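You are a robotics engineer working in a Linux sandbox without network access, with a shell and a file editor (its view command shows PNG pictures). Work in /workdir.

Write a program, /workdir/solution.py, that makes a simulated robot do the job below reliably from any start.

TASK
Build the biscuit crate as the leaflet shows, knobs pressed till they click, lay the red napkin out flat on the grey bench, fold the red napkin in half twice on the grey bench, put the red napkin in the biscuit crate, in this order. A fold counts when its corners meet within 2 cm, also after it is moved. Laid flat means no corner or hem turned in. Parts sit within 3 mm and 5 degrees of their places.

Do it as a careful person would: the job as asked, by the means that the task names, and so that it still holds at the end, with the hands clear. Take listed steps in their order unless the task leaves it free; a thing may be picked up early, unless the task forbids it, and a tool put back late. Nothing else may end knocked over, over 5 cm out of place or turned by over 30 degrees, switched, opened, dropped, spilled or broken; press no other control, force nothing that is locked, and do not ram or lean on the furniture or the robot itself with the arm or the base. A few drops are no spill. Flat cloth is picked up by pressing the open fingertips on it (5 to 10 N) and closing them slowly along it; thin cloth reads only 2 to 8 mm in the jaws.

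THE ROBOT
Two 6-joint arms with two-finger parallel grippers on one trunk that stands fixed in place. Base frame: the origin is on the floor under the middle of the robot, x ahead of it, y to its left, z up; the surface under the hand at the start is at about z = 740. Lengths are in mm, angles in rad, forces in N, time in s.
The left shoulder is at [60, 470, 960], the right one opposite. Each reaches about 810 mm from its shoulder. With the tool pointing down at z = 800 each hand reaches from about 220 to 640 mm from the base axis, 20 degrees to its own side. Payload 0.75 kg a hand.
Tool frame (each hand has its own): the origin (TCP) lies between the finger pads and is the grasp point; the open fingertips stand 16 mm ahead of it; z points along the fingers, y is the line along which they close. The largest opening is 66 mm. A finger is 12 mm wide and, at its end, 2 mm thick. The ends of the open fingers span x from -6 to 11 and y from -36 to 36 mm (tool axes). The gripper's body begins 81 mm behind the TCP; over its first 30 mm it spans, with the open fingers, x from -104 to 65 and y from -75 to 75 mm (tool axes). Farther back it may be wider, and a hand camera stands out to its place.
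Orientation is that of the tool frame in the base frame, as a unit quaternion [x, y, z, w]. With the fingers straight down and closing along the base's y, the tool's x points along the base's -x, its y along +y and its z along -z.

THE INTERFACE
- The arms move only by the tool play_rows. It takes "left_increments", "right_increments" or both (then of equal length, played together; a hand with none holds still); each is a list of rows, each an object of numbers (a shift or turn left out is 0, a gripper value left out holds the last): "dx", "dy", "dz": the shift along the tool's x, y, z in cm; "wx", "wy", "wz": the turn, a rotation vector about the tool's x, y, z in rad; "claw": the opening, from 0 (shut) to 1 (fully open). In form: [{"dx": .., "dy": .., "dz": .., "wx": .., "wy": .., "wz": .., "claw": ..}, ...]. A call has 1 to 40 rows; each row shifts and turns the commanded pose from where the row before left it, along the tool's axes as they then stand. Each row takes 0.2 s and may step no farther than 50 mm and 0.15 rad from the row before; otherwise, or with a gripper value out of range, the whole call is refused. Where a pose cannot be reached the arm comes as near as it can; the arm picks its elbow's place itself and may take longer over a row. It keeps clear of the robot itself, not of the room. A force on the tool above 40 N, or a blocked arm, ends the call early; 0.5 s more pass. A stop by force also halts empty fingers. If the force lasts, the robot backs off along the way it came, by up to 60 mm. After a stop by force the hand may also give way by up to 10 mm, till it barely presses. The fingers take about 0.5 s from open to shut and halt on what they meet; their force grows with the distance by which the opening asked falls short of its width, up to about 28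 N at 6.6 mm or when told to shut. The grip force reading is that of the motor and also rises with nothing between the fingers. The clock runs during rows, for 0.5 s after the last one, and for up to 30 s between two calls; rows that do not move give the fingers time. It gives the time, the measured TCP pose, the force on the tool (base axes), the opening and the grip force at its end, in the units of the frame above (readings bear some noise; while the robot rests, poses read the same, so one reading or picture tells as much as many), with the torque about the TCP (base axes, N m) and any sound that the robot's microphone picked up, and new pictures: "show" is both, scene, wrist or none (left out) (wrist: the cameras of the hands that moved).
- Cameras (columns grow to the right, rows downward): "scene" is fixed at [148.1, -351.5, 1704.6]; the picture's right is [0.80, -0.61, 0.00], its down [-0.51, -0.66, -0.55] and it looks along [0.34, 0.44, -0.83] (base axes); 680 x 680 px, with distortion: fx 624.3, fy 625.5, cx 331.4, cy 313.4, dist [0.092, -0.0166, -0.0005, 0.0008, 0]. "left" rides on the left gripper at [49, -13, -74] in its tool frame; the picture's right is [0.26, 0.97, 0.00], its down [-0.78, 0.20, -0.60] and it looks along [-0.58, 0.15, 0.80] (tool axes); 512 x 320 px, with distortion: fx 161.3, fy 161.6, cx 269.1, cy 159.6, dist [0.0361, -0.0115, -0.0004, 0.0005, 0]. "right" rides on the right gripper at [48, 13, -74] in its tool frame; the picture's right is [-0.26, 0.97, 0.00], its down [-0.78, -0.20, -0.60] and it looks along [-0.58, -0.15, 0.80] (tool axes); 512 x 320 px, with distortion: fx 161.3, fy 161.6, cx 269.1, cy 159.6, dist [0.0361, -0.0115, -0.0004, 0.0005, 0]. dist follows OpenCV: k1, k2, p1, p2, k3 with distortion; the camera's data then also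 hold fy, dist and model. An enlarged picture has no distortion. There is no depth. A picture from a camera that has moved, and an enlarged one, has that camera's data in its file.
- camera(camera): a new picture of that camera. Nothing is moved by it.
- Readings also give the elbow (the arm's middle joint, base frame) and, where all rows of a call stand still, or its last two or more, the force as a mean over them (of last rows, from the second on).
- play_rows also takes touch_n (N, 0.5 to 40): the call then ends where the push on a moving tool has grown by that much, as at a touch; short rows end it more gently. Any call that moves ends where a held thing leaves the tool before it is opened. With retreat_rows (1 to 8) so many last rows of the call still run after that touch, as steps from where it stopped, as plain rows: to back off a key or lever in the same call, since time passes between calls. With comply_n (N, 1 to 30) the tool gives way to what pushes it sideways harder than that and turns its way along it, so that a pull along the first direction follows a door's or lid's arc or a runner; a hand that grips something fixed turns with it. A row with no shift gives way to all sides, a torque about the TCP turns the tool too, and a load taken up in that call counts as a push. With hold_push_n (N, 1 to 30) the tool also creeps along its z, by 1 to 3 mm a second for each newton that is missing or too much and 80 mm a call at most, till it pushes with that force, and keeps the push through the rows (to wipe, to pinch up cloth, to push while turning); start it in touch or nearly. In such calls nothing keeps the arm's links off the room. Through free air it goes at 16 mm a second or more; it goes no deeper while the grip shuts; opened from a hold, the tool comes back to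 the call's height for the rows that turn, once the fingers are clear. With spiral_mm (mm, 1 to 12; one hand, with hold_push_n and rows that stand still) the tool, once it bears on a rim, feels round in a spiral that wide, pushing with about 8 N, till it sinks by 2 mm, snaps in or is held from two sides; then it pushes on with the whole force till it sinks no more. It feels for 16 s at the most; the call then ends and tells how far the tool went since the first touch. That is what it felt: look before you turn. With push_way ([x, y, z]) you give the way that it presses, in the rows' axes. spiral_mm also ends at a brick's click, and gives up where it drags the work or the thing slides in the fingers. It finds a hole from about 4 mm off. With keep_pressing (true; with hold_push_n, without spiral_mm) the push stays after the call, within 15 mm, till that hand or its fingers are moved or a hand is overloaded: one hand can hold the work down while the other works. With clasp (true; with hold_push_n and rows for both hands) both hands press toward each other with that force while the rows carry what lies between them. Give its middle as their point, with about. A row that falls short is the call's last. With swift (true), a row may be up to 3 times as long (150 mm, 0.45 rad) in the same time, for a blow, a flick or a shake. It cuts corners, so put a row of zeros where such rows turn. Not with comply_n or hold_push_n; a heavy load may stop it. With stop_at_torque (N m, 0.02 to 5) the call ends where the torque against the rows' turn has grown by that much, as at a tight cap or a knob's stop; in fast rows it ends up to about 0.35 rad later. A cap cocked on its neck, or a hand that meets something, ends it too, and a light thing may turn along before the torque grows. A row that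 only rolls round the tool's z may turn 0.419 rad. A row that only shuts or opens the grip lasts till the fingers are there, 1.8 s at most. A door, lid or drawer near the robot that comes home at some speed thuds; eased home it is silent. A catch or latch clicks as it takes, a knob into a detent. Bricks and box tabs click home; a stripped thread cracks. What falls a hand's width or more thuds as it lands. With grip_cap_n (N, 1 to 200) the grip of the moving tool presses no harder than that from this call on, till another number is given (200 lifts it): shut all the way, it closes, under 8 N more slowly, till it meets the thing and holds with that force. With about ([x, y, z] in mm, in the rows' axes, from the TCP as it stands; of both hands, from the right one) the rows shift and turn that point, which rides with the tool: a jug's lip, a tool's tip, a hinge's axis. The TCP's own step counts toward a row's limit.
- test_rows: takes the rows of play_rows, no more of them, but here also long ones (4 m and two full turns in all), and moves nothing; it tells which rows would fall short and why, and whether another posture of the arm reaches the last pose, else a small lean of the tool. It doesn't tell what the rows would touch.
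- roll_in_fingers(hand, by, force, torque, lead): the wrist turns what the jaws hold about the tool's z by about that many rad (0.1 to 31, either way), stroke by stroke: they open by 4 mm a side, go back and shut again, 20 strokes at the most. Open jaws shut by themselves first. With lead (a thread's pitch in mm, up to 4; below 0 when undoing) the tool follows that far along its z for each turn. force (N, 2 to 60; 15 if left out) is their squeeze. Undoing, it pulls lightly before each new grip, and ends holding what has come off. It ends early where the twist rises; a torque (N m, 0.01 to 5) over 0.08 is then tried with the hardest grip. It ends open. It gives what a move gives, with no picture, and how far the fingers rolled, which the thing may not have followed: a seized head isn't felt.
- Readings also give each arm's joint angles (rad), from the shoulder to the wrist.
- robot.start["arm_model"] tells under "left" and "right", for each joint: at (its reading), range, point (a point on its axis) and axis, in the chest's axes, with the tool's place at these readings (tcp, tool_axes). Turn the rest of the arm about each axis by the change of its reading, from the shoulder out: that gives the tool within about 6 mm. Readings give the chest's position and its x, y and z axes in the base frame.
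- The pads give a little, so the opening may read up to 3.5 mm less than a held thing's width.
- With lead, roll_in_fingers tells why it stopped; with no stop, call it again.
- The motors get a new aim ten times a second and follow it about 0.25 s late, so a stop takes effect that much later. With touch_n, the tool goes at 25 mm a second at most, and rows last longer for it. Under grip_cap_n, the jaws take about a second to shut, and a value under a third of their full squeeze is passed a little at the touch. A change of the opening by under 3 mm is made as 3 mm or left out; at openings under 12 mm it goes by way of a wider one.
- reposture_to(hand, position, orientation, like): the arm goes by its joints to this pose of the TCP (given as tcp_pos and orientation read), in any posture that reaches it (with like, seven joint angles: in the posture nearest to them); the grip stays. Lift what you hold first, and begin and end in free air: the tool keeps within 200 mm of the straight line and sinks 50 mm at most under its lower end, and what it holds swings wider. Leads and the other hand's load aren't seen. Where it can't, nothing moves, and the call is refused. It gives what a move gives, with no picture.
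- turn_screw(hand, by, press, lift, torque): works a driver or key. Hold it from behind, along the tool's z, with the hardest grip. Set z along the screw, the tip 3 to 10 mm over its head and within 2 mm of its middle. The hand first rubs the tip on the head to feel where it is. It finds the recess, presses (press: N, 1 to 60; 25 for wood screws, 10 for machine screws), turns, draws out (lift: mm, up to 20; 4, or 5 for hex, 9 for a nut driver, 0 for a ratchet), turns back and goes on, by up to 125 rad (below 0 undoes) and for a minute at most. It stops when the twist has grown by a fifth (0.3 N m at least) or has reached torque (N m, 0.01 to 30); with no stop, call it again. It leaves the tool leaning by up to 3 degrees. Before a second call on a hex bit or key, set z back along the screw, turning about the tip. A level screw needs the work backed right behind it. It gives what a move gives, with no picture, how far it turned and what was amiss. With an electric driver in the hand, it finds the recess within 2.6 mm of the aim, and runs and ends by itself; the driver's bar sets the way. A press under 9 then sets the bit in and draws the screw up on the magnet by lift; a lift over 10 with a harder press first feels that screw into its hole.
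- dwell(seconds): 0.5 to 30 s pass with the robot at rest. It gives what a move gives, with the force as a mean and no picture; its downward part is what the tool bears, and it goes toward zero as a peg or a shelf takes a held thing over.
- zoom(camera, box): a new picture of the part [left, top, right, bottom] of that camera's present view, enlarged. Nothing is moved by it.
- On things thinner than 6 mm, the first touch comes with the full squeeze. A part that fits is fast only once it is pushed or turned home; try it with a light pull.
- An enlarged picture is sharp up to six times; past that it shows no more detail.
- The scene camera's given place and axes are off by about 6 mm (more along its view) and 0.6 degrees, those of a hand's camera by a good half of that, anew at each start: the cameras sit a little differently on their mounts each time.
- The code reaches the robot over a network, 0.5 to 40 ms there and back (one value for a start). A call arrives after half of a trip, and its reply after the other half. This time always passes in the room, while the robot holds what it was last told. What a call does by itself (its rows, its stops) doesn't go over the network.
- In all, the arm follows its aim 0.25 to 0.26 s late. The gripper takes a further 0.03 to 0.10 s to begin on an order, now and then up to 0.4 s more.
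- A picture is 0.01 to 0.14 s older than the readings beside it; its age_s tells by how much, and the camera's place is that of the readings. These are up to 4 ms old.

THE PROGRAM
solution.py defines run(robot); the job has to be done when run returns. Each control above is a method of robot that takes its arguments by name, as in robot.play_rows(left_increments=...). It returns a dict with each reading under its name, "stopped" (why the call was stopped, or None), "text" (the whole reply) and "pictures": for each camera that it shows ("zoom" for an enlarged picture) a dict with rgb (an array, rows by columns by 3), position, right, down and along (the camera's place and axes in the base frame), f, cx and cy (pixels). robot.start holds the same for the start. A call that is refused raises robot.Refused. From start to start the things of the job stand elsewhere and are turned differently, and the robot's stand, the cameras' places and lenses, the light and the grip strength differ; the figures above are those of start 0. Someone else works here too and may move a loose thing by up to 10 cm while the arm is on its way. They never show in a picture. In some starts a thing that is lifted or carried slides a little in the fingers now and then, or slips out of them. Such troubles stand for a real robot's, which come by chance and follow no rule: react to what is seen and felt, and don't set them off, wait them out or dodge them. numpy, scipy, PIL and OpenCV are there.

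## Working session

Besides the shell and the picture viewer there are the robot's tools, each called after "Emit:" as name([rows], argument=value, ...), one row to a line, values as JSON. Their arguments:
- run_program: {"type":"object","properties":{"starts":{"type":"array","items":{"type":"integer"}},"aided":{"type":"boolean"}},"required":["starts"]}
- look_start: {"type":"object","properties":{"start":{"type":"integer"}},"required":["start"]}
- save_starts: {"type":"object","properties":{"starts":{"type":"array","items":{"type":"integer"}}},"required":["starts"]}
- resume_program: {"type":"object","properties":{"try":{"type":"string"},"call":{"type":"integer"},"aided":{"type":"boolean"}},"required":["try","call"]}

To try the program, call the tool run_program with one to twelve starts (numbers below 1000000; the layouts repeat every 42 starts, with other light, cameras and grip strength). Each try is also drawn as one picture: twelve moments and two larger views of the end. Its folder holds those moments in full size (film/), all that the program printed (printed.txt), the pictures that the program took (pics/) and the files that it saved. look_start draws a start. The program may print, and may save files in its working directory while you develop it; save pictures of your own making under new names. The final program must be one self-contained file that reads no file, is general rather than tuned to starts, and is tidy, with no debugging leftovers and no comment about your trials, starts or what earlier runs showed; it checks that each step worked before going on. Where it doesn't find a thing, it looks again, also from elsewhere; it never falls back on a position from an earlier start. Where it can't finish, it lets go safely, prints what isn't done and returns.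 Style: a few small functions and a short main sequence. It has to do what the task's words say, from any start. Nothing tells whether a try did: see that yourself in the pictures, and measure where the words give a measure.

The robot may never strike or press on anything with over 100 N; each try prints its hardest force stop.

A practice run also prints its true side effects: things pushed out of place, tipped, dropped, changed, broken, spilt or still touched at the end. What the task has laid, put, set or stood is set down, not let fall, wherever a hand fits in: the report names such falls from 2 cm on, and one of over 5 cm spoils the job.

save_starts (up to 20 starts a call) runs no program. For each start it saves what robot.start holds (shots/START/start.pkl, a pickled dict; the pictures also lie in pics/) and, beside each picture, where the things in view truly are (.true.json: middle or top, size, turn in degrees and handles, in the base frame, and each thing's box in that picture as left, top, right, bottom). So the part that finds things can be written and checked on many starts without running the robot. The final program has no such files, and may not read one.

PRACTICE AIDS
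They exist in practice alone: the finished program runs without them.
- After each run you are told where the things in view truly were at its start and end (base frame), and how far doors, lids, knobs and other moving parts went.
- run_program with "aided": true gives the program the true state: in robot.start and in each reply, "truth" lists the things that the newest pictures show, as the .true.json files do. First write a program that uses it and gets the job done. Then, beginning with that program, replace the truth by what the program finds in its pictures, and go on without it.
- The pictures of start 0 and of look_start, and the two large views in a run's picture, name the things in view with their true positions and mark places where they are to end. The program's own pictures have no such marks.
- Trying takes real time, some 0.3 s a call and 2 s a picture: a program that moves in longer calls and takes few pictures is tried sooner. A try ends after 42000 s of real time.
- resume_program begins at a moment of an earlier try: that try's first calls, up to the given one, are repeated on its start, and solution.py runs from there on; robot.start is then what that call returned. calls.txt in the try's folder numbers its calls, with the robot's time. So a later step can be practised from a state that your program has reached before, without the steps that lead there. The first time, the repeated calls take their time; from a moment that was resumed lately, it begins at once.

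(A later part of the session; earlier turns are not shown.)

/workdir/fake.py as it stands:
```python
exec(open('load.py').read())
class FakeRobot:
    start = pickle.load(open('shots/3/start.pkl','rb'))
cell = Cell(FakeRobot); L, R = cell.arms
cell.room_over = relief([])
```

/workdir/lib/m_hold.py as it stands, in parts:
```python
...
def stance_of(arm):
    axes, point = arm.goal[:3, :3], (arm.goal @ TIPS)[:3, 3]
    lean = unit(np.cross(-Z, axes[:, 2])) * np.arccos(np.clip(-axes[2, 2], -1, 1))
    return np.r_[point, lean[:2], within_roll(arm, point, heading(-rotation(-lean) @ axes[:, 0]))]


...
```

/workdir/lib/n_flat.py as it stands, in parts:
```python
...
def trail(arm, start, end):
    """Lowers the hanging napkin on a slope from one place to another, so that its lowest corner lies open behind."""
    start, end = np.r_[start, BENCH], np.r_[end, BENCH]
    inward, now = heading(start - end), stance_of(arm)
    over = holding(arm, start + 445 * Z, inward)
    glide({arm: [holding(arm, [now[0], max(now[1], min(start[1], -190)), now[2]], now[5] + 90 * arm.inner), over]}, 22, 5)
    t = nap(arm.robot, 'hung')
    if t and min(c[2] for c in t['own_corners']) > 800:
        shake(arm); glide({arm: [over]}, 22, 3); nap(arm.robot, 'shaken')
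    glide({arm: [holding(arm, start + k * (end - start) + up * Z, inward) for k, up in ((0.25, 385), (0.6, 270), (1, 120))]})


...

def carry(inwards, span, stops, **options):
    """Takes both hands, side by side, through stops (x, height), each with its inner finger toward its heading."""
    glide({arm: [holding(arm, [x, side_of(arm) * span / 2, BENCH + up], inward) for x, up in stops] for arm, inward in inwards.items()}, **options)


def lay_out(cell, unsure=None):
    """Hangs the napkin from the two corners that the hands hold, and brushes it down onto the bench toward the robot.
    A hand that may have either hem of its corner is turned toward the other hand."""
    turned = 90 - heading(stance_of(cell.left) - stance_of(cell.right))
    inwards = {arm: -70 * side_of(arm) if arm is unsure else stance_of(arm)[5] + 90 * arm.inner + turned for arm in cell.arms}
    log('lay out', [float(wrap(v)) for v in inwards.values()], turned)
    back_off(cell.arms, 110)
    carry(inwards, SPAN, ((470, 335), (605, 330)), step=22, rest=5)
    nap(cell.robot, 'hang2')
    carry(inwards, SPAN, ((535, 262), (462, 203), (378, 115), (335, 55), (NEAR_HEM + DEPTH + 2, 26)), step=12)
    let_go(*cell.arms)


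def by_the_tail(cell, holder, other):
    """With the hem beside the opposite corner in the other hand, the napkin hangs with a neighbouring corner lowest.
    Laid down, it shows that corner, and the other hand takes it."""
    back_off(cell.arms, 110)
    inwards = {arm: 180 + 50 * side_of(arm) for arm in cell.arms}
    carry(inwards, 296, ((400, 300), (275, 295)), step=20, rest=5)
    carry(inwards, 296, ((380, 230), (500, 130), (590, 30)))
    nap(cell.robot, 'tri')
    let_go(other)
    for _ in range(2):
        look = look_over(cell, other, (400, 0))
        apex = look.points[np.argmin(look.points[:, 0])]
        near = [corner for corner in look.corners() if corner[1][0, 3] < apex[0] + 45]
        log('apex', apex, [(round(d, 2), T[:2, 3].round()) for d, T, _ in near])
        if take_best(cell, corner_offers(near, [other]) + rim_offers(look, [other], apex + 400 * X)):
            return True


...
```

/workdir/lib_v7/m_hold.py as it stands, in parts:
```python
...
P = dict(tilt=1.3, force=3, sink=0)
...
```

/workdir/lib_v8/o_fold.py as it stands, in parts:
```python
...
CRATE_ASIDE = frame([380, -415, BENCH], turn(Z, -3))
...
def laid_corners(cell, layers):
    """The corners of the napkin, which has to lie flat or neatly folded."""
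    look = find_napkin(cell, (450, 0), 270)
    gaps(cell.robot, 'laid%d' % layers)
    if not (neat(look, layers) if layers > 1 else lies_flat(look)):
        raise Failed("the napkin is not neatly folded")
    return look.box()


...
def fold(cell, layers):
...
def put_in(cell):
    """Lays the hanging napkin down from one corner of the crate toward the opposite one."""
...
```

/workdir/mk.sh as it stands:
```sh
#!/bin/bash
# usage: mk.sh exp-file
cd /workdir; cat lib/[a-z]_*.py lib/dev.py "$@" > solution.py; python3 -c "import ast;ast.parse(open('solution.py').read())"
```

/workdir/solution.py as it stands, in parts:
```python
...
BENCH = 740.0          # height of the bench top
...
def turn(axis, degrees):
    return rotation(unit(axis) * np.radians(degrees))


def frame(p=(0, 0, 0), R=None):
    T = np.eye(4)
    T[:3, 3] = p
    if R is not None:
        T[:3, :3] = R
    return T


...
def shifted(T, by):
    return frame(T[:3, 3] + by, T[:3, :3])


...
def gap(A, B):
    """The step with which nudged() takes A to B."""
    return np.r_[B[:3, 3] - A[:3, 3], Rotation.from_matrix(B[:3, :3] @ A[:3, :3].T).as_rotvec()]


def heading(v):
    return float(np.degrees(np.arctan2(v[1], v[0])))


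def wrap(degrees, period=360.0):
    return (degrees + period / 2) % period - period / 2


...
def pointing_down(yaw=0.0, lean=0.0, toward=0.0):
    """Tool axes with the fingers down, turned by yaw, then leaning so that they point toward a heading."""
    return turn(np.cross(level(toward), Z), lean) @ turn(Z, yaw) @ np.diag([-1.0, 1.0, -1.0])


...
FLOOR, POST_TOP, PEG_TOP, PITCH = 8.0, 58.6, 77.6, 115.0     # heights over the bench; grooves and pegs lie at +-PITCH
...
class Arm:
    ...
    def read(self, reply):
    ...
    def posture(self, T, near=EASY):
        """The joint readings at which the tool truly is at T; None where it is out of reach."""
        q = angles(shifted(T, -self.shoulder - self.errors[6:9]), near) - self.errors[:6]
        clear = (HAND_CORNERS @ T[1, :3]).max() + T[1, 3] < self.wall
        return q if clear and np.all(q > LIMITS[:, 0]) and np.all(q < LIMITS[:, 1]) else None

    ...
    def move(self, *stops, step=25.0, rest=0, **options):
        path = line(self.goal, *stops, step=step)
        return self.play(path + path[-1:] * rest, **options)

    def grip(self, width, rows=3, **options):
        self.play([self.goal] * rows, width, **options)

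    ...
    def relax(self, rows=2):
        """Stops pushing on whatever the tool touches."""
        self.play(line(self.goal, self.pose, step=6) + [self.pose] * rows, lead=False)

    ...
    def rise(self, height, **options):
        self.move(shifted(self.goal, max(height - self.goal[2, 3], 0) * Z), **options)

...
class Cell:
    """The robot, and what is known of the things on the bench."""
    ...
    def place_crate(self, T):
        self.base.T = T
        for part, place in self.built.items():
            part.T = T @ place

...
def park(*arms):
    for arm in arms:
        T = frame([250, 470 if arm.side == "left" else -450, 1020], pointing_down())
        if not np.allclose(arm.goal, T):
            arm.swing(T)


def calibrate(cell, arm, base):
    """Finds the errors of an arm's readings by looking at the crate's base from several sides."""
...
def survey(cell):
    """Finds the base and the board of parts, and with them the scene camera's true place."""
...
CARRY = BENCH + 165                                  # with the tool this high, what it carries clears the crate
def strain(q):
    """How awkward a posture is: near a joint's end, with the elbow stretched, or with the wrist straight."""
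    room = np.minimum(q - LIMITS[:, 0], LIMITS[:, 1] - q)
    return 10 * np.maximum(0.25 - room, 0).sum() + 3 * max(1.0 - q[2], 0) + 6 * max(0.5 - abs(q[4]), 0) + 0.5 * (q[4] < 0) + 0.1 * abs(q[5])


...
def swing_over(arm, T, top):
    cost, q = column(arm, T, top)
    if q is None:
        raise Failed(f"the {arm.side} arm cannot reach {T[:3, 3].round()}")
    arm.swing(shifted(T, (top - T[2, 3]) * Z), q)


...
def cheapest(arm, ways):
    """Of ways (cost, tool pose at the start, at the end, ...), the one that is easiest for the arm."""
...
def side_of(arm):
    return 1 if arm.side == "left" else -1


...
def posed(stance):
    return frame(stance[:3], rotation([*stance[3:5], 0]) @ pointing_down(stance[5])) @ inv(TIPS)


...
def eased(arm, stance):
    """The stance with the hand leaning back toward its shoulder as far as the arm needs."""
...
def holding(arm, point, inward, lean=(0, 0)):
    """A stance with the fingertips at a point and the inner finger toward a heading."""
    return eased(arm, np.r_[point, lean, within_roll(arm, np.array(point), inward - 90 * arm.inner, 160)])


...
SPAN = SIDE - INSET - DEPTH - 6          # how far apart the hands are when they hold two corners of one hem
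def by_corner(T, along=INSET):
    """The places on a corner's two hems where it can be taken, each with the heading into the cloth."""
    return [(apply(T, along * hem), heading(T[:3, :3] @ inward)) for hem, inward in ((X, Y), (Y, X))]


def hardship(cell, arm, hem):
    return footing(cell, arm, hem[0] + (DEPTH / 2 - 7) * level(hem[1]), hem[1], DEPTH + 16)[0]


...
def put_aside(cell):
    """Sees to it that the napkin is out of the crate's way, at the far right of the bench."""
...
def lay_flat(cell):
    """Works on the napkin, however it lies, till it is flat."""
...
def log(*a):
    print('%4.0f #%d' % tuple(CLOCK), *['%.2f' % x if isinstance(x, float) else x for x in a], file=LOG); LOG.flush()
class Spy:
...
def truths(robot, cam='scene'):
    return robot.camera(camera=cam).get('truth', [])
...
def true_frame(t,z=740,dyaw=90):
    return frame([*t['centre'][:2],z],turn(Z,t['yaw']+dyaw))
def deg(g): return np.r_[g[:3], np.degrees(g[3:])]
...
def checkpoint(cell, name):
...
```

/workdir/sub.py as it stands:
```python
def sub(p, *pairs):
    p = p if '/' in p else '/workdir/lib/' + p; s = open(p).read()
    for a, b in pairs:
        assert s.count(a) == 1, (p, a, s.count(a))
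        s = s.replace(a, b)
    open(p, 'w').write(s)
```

```bash
cd /workdir; python3 - <<'E'
import json,glob
t=json.load(open(glob.glob('shots/5/pics/*scene.true.json')[0])); t=t if isinstance(t,list) else t.get('things',t)
for x in t: print(x['name'],x.get('centre'),x.get('yaw'))
E
cat > exp/w1.py <<'E'


def run(robot):
    robot = Spy(robot); P['until'] = 800
    cell = Cell(robot); L, R = cell.arms
    try:
        parts = survey(cell)
        calibrate(cell, L, cell.base); park(L); calibrate(cell, R, cell.base)
        put_aside(cell); checkpoint(cell, 'aside')
        drag(cell); checkpoint(cell, 'swapped')
        cloth(cell)
    except Failed as e:
        log('FAILED', e); print('FAILED', e)


def drag(cell):
    arm, base = cell.right, cell.base
    def true_base():
        for cam in ('scene', 'right', 'left'):
            t = [t for t in truths(cell.robot, cam) if 'base' in t['name']]
            if t:
                T = true_frame(t[0]); return cell.place_crate(frame(T[:3, 3], turn(Z, wrap(heading(T[:, 0]), 90))))
    for k in range(9):
        d = gap(base.T, CRATE_ASIDE); log('drag', deg(d)[[0, 1, 5]])
        if abs(d[0]) < 25 and abs(d[1]) < 20 and abs(d[5]) < 0.2: break
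        goal = frame(base.T[:3, 3] + [d[0], np.clip(d[1], -150, 150), 0], CRATE_ASIDE[:3, :3])
        post = PITCH * (1 if d[5] < 0 else -1) * (1 if d[1] < 0 else -1) if base.T[1, 3] < 40 else -PITCH
        hold = cheapest(arm, [(abs(l) / 20, base.T @ h, goal @ h, h) for yaw in (0, 90, -90) for l in (0, 25) for h in [frame([post, -PITCH, 45], pointing_down(yaw, l, 30))]])[3]
        swing_over(arm, base.T @ hold, CARRY)
        arm.move(shifted(base.T @ hold, 50 * Z), width=50); arm.move(base.T @ hold, step=10, rest=1); arm.grip(0, 3)
        arm.move(goal @ hold, step=9, rest=1); arm.relax(1); arm.grip(50); arm.rise(CARRY)
        cell.place_crate(goal); true_base()


def cloth(cell, first=0):
    for k, step in list(enumerate((lambda: lay_flat(cell), lambda: fold(cell, 1), lambda: fold(cell, 2), lambda: put_in(cell))))[first:]:
        log('==== step', k); step(); checkpoint(cell, 'step%d' % k)
    park(*cell.arms)
E
sed -i 's/    look = find_napkin(cell, (450, 0), 270)/    look = find_napkin(cell, (450, 0), 290)/' lib/o_fold.py
./mk.sh exp/w1.py; python3 -m pyflakes solution.py 2>/dev/null | head
cat > tmp/t2.py <<'E'
exec(open('fake.py').read())
R.inner=L.inner=1
def chk(arm,st,tag):
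    q=arm.posture(posed(st)); print(tag,arm.side,st.round(2),None if q is None else (q.round(2),round(strain(q),1)))
for inw in (0,180,-90,90,-70):
  for x,up in ((470,335),(605,330),(327,26)):
    for arm in (L,R):
        chk(arm,holding(arm,[x,side_of(arm)*SPAN/2,BENCH+up],inw*side_of(arm)),'%d'%inw)
chk(R,holding(R,[650,-465,BENCH+120],92),'aside'); chk(R,holding(R,[650,-465,BENCH+28],92),'aside'); chk(R,holding(R,[640,-230,BENCH+445],92),'aside')
R.inner=-1
chk(R,holding(R,[650,-465,BENCH+120],92),'aside'); chk(R,holding(R,[650,-465,BENCH+28],92),'aside')
for i,arm in ((0,R),(1,R),(2,L),(3,L)):
    spot=FLAT_AT[i]-25*DIAGONALS[i]; chk(arm,eased(arm,np.r_[spot,0,0,heading(spot-arm.shoulder)]),'slide')
    T=frame(FLAT_AT[i],turn(Z,90*i))
    print([ (h[1],round(hardship(cell,arm,h),1)) for h in by_corner(T)])
E
python3 tmp/t2.py
```

```text
crate base [435.0, 98.0, 779.0] -83.0
green fir side [469.0, 404.0, 773.0] 3.0
red star side [471.0, 369.0, 773.0] 3.0
cream arched side [473.0, 334.0, 784.0] 3.0
green fir side [475.0, 299.0, 773.0] 3.0
handle rail [465.0, 485.0, 781.0] 3.0
handle rail [467.0, 442.0, 781.0] 3.0
red corner knob [309.0, 509.0, 751.0] 95.0
red corner knob [305.0, 441.0, 759.0] -124.0
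red corner knob [259.0, 345.0, 751.0] 161.0
red corner knob [330.0, 303.0, 759.0] -12.0
red napkin [483.0, -229.0, 757.0] None
grey bench None 90.0
biscuit crate None -83.0
crate parts board [445.0, 387.0, 750.0] -87.0
biscuit crate leaflet [765.0, 154.0, 873.0] -85.0
0 left [ 470.    134.   1075.     -0.23   -0.28  -90.  ] (array([-0.69,  0.36,  1.01,  0.  ,  1.41,  0.88]), 0.1)
0 right [ 470.   -134.   1075.      0.23   -0.28  -90.  ] (array([0.68, 0.34, 1.05, 0.  , 1.39, 2.25]), 0.2)
0 left [ 605.    134.   1070.     -0.41   -0.66  -90.  ] (array([-0.56,  0.48,  1.01,  0.01,  0.88,  1.01]), 0.1)
0 right [ 605.   -134.   1070.      0.38   -0.61  -90.  ] (array([0.55, 0.51, 0.93, 0.01, 0.98, 2.12]), 0.4)
0 left [327. 134. 766.   0.   0. -90.] (array([-0.9 ,  0.56,  1.75,  0.  ,  0.84,  0.67]), 0.1)
0 right [ 327. -134.  766.    0.    0.  -90.] (array([0.89, 0.54, 1.77, 0.  , 0.82, 2.46]), 0.2)
180 left [ 470.    134.   1075.     -0.23   -0.28   90.  ] (array([-0.68,  0.34,  1.05, -0.  ,  1.39, -2.25]), 0.2)
180 right [ 470.   -134.   1075.      0.23   -0.28   90.  ] (array([ 0.69,  0.36,  1.01, -0.  ,  1.41, -0.88]), 0.1)
180 left [ 605.    134.   1070.     -0.38   -0.61   90.  ] (array([-0.55,  0.51,  0.93, -0.01,  0.98, -2.12]), 0.4)
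180 right [ 605.   -134.   1070.      0.41   -0.66   90.  ] (array([ 0.56,  0.48,  1.  , -0.01,  0.88, -1.01]), 0.1)
180 left [327. 134. 766.   0.   0.  90.] (array([-0.89,  0.54,  1.77,  0.  ,  0.82, -2.46]), 0.2)
180 right [ 327. -134.  766.    0.    0.   90.] (array([ 0.9 ,  0.56,  1.75,  0.  ,  0.84, -0.67]), 0.1)
-90 left [ 470.    134.   1075.     -0.23   -0.28 -180.  ] (array([-0.69,  0.34,  1.05,  0.  ,  1.39,  2.45]), 0.2)
-90 right [ 470.   -134.   1075.      0.23   -0.28   -0.  ] (array([0.68, 0.37, 1.01, 0.  , 1.41, 0.68]), 0.1)
-90 left [ 605.    134.   1070.     -0.38   -0.61 -180.  ] (array([-0.56,  0.51,  0.94,  0.  ,  0.97,  2.58]), 0.4)
-90 right [ 605.   -134.   1070.      0.41   -0.66   -0.  ] (array([0.55, 0.48, 1.  , 0.  , 0.88, 0.55]), 0.1)
-90 left [ 327.  134.  766.    0.    0. -180.] (array([-0.91,  0.55,  1.77,  0.  ,  0.82,  2.24]), 0.2)
-90 right [ 327. -134.  766.    0.    0.    0.] (array([0.89, 0.56, 1.75, 0.  , 0.84, 0.89]), 0.1)
90 left [ 470.    134.   1075.     -0.23   -0.28    0.  ] (array([-0.68,  0.36,  1.01, -0.  ,  1.41, -0.68]), 0.1)
90 right [ 470.   -134.   1075.      0.23   -0.28  180.  ] (array([ 0.69,  0.34,  1.05, -0.  ,  1.39, -2.45]), 0.2)
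90 left [ 605.    134.   1070.     -0.41   -0.66   -0.  ] (array([-0.55,  0.48,  1.  , -0.  ,  0.88, -0.55]), 0.1)
90 right [ 605.   -134.   1070.      0.38   -0.61  180.  ] (array([ 0.56,  0.51,  0.94, -0.  ,  0.97, -2.58]), 0.4)
90 left [327. 134. 766.   0.   0.   0.] (array([-0.89,  0.56,  1.75,  0.  ,  0.83, -0.89]), 0.1)
90 right [ 327. -134.  766.    0.    0.  180.] (array([ 0.91,  0.55,  1.77,  0.  ,  0.82, -2.24]), 0.2)
-70 left [ 470.    134.   1075.     -0.23   -0.28 -160.  ] (array([-0.69,  0.34,  1.05,  0.  ,  1.39,  2.1 ]), 0.2)
-70 right [ 470.   -134.   1075.      0.23   -0.28  -20.  ] (array([0.68, 0.36, 1.02, 0.  , 1.41, 1.03]), 0.1)
-70 left [ 605.    134.   1070.     -0.38   -0.61 -160.  ] (array([-0.56,  0.51,  0.93,  0.  ,  0.98,  2.23]), 0.4)
-70 right [ 605.   -134.   1070.      0.41   -0.66  -20.  ] (array([0.55, 0.48, 1.  , 0.01, 0.88, 0.89]), 0.1)
-70 left [ 327.  134.  766.    0.    0. -160.] (array([-0.91,  0.55,  1.77,  0.  ,  0.83,  1.89]), 0.2)
-70 right [ 327. -134.  766.    0.    0.  -20.] (array([0.89, 0.55, 1.75, 0.  , 0.83, 1.24]), 0.1)
aside right [ 650.   -465.    860.      0.     -0.24    2.  ] (array([ 0.01,  0.76,  1.03, -0.  ,  1.11, -0.03]), 0.0)
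aside right [ 650.   -465.    768.      0.     -0.18    2.  ] (array([ 0.01,  0.93,  1.02, -0.  ,  1.01, -0.03]), 0.0)
aside right [ 640.   -230.   1185.      0.37   -0.89    2.  ] (array([0.39, 0.39, 0.85, 0.  , 0.94, 0.35]), 0.5)
aside right [ 650.   -465.    860.      0.     -0.18 -159.5 ] (array([0.01, 0.78, 0.99, 0.  , 1.19, 2.79]), 1.7)
aside right [ 650.   -465.    768.      0.     -0.18 -159.5 ] (array([0.01, 0.9 , 1.07, 0.  , 0.98, 2.79]), 1.7)
slide right [ 320.  -138.5  741.     0.     0.    51.9] (array([0.91, 0.6 , 1.78, 0.  , 0.76, 0.  ]), 0.0)
[(90.0, 0.1), (0.0, 0.1)]
slide right [ 597.   -138.5   741.      0.25   -0.41   31.7 ] (array([ 0.55,  0.94,  1.17, -0.  ,  0.55,  0.  ]), 0.0)
[(179.99999999991, inf), (89.99999999990999, 1.1)]
slide left [597.   138.5  741.    -0.25  -0.41 -31.68] (array([-0.55,  0.94,  1.17,  0.  ,  0.55, -0.  ]), 0.0)
[(-90.00000000018004, 1.1), (179.99999999981998, inf)]
slide left [320.   138.5  741.     0.     0.   -51.88] (array([-0.91,  0.6 ,  1.78,  0.  ,  0.76, -0.  ]), 0.0)
[(-2.700268953014745e-10, 0.1), (-90.00000000027003, 0.1)]
```

```bash
cd /workdir; python3 - <<'E'
from sub import sub
sub('lib/n_flat.py',
("""    inward, now = heading(start - end), stance_of(arm)
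""","""    arm.inner, inward, now = -side_of(arm), heading(start - end), stance_of(arm)
"""),
("""def carry(inwards,""",'''def abreast(cell):
    """How each hand's inner finger has to point for the hands to stand side by side without twisting what they hold."""
    turned = wrap(90 - heading(stance_of(cell.left) - stance_of(cell.right)))
    return {arm: np.clip(stance_of(arm)[5] + turned + 44 * side_of(arm), -146, 146) - 44 * side_of(arm) + 90 * arm.inner for arm in cell.arms}


def carry(inwards,'''),
("""    turned = 90 - heading(stance_of(cell.left) - stance_of(cell.right))
    inwards = {arm: -70 * side_of(arm) if arm is unsure else stance_of(arm)[5] + 90 * arm.inner + turned for arm in cell.arms}
    log('lay out', [float(wrap(v)) for v in inwards.values()], turned)
""","""    inwards = {arm: -75 * side_of(arm) if arm is unsure else inward for arm, inward in abreast(cell).items()}
    log('lay out', [round(wrap(v)) for v in inwards.values()])
"""),
("""    inwards = {arm: 180 + 50 * side_of(arm) for arm in cell.arms}
""","""    inwards = abreast(cell)
"""),
("def by_the_tail(cell, holder, other):","def by_the_tail(cell, other):"),
("by_the_tail(cell, holder, other):\n                return","by_the_tail(cell, other):\n                return"))
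E
./mk.sh exp/w1.py
```

```text
(no output)
```

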